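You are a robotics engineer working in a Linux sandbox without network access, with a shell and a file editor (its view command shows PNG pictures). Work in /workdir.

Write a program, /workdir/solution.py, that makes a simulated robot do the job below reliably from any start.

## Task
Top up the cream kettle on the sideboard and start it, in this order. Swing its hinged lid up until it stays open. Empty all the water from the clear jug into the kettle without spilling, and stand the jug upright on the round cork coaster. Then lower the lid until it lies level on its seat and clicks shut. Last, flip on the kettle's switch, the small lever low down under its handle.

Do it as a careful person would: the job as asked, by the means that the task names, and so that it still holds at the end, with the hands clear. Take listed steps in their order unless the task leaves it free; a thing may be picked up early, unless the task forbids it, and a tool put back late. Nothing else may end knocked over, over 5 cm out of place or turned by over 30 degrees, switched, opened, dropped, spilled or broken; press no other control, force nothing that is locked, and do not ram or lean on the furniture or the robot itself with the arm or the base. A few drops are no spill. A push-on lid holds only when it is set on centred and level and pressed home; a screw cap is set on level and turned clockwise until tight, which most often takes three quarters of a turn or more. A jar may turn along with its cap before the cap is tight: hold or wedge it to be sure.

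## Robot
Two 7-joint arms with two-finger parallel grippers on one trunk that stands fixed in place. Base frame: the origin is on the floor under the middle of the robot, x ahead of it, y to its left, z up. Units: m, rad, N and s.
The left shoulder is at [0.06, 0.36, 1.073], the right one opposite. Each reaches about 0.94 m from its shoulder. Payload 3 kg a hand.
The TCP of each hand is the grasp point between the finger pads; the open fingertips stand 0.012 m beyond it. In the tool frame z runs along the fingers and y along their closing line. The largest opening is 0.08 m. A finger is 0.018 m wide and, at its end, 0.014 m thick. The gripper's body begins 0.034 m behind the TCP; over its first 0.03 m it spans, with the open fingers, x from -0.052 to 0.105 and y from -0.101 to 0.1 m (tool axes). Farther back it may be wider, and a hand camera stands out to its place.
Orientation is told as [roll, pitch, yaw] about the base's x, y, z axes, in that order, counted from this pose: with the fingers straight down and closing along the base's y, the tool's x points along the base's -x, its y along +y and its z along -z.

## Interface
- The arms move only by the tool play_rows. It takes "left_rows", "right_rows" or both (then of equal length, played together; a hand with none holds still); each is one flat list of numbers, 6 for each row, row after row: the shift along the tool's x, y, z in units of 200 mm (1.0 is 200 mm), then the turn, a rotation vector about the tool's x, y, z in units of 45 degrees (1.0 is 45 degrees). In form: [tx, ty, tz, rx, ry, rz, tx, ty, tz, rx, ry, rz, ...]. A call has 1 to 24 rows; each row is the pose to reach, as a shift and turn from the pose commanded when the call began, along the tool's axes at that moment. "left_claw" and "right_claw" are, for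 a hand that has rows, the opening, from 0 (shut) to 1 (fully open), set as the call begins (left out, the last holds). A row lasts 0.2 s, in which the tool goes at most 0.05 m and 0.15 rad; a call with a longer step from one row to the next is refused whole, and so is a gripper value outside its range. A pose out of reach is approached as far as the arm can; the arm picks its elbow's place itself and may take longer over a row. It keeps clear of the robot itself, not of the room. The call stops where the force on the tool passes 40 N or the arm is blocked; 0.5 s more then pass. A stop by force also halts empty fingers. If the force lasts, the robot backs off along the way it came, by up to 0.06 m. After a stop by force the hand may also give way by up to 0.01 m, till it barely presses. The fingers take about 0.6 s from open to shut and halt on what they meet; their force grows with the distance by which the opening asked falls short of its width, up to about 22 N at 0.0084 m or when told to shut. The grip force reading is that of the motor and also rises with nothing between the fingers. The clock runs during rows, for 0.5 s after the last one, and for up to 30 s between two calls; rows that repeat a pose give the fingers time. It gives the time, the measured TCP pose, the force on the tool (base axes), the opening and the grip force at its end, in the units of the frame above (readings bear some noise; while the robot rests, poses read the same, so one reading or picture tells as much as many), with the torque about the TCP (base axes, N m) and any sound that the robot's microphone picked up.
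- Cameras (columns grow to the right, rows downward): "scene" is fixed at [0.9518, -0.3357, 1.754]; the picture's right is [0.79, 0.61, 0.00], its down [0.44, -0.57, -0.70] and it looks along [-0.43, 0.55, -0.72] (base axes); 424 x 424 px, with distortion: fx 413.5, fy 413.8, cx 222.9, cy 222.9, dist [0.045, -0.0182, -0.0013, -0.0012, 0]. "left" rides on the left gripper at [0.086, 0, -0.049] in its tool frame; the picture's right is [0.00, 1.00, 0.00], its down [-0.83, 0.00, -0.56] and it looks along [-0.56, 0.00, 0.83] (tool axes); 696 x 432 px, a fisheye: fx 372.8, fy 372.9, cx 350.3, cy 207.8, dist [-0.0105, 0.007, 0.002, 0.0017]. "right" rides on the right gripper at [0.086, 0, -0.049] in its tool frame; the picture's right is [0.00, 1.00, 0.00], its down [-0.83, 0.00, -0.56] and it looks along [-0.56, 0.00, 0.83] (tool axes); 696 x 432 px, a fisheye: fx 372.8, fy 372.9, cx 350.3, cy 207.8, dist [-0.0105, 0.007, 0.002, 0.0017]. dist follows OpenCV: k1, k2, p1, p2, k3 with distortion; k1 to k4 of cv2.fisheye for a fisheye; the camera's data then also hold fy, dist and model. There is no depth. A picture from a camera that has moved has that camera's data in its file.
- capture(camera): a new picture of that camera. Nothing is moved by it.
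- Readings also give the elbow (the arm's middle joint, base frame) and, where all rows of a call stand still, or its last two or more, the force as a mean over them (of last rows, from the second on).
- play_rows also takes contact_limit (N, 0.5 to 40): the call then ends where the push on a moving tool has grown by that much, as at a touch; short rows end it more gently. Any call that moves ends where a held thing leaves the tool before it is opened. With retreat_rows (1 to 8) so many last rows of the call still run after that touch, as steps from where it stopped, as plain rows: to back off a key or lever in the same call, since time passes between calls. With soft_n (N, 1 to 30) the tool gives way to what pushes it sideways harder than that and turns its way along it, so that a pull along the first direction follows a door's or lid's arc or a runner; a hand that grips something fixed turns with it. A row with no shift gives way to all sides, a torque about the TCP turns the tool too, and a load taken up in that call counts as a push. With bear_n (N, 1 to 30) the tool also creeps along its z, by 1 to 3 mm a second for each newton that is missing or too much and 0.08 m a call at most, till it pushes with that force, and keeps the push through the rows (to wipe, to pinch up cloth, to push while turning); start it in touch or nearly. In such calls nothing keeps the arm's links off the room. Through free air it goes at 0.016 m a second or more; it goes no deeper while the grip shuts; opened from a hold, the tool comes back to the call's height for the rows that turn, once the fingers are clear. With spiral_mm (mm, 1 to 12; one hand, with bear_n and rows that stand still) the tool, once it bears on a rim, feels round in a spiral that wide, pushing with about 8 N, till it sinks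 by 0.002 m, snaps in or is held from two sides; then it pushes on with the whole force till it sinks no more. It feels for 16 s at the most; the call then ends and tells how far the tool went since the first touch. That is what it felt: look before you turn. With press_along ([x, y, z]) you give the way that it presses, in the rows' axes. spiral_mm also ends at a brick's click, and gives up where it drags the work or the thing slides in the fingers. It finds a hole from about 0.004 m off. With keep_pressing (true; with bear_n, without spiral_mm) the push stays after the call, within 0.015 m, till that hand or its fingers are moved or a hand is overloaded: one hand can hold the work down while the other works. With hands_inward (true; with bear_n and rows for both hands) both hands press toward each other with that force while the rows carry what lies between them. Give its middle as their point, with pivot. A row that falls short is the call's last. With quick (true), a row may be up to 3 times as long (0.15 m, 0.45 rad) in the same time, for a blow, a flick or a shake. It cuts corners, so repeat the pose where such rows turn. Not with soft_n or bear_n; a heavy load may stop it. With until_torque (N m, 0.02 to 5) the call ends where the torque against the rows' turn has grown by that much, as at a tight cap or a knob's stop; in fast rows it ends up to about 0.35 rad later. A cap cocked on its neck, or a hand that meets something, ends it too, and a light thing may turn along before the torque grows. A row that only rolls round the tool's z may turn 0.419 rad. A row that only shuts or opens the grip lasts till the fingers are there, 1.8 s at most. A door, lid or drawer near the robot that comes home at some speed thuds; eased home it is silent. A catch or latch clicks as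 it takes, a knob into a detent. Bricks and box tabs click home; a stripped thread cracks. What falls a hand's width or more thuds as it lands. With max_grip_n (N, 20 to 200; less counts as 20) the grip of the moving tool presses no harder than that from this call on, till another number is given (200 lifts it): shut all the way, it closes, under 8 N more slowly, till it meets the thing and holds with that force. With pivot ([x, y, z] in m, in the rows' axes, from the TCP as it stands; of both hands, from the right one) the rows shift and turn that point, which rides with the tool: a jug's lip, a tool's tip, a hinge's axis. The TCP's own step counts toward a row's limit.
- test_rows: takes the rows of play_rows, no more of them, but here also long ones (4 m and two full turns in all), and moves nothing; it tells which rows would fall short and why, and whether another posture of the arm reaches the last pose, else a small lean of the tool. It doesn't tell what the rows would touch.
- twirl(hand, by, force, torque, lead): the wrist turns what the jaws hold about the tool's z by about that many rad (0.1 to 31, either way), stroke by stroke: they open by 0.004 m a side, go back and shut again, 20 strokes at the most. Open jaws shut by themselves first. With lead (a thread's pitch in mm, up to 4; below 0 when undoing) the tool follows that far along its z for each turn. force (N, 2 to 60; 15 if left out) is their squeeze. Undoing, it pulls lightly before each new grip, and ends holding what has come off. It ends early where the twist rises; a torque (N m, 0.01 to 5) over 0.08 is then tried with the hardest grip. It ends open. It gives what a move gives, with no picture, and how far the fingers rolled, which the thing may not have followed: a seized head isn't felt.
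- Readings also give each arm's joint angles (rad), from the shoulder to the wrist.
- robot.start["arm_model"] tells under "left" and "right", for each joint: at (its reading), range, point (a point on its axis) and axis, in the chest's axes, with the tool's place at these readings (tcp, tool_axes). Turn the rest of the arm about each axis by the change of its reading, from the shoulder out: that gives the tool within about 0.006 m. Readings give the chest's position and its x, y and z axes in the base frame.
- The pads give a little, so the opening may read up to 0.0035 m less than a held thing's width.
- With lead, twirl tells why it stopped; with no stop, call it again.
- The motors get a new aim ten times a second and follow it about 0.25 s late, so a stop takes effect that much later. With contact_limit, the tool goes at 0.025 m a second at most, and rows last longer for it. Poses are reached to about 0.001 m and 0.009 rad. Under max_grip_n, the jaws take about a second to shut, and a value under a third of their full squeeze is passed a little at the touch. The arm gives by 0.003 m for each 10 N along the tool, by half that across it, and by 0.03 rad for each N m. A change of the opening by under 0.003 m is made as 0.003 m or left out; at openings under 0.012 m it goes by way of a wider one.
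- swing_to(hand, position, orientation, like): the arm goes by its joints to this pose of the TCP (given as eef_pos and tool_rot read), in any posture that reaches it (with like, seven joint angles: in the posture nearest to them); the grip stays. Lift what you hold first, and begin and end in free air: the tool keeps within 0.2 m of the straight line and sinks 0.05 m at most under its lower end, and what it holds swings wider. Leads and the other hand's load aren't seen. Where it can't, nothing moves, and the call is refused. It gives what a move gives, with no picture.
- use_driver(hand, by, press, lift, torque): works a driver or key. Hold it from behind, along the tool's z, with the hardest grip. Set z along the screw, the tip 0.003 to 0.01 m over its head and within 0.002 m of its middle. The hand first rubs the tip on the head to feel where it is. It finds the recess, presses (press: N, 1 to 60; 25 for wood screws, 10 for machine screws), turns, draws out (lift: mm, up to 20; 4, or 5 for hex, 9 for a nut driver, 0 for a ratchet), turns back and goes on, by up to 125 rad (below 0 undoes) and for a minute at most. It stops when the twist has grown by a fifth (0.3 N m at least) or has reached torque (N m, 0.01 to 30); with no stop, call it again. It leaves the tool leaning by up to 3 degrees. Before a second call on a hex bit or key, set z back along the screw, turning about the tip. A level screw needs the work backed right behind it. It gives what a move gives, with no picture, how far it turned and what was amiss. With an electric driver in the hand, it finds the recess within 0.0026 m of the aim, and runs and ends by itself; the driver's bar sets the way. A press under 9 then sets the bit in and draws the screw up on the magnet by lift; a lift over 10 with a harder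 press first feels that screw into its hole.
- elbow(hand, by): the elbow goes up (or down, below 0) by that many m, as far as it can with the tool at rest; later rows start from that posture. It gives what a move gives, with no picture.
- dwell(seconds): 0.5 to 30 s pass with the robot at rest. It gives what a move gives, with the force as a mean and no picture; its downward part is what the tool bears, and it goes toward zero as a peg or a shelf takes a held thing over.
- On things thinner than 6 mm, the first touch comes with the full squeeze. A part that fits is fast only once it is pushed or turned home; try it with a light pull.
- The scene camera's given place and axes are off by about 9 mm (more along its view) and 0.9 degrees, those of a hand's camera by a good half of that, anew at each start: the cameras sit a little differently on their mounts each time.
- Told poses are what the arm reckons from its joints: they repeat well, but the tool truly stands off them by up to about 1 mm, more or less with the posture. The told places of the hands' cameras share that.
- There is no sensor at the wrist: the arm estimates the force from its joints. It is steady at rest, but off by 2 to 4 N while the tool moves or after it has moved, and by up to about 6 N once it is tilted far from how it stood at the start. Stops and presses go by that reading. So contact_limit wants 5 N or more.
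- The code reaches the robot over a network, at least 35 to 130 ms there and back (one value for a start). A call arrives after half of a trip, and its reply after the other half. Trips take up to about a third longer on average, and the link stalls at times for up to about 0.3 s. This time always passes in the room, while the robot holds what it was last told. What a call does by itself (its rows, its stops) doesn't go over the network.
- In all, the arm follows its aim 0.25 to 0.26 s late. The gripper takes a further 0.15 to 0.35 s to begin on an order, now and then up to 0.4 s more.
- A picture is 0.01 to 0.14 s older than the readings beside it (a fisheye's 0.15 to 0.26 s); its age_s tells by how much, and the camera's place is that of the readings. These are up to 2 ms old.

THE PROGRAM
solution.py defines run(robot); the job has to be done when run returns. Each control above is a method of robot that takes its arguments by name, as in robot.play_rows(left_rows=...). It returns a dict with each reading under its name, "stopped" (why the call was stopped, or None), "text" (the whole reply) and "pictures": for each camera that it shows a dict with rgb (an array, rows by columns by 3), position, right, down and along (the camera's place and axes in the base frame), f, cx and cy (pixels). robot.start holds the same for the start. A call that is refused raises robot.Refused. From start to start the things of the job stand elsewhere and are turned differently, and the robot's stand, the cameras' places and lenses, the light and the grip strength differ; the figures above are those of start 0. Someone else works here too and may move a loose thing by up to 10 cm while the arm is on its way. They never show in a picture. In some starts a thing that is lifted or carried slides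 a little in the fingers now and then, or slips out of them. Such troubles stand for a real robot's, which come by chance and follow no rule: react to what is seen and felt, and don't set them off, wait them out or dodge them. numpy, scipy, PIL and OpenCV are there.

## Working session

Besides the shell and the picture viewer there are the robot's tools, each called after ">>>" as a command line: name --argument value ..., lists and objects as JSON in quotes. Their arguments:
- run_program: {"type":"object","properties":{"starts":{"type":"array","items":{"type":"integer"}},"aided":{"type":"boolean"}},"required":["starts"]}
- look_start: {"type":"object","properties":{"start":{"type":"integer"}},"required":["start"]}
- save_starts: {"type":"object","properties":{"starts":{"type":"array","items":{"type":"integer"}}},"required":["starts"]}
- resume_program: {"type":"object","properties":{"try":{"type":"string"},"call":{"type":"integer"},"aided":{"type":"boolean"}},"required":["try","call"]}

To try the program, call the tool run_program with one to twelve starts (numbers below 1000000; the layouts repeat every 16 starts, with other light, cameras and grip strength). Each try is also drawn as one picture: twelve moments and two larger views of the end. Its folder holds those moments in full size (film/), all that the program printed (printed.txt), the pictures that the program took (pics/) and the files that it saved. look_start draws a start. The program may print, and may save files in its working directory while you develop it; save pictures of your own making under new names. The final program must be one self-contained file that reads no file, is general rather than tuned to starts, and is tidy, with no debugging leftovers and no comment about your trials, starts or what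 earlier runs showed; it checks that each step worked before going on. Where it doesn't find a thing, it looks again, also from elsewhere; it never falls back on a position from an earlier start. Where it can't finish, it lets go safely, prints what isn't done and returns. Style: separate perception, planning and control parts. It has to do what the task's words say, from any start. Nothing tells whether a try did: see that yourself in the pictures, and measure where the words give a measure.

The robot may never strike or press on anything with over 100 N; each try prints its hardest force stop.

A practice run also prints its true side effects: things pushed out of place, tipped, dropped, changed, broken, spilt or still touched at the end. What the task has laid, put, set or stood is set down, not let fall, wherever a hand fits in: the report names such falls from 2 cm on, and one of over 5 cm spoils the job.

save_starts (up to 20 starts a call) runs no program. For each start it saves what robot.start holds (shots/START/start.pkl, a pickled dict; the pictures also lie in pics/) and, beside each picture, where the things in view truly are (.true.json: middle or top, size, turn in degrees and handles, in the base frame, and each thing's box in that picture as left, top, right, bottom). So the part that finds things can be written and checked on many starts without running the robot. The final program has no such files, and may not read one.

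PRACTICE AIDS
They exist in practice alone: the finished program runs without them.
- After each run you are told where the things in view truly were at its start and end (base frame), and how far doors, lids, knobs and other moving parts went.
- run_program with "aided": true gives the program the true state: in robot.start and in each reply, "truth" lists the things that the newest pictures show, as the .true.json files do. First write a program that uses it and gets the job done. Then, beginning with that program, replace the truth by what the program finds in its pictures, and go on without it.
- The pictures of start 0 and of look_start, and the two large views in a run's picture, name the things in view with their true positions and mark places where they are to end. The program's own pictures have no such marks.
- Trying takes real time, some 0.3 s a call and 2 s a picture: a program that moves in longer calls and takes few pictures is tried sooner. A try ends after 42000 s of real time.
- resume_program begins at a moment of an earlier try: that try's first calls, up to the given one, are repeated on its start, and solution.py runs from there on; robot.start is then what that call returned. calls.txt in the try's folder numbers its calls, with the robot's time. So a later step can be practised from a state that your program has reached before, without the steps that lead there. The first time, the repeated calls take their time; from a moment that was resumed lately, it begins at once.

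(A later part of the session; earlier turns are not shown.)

View /tmp/pour_ends.png

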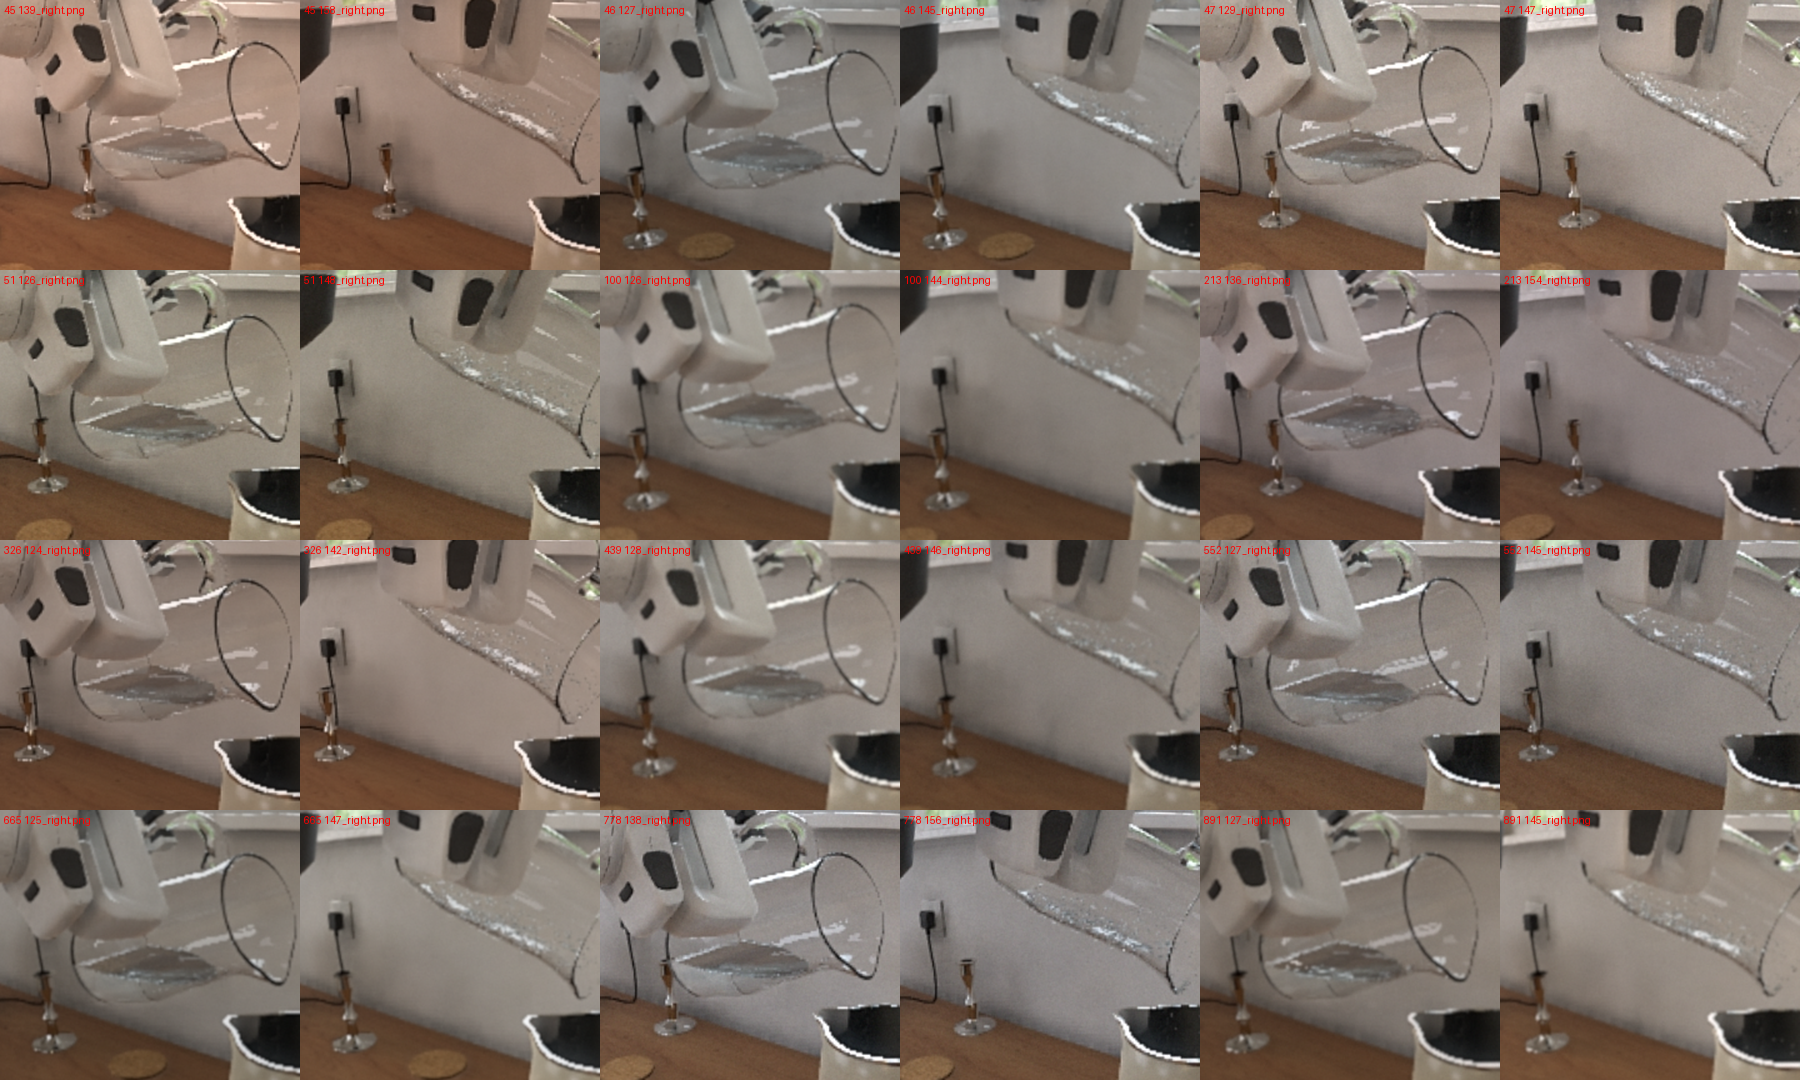

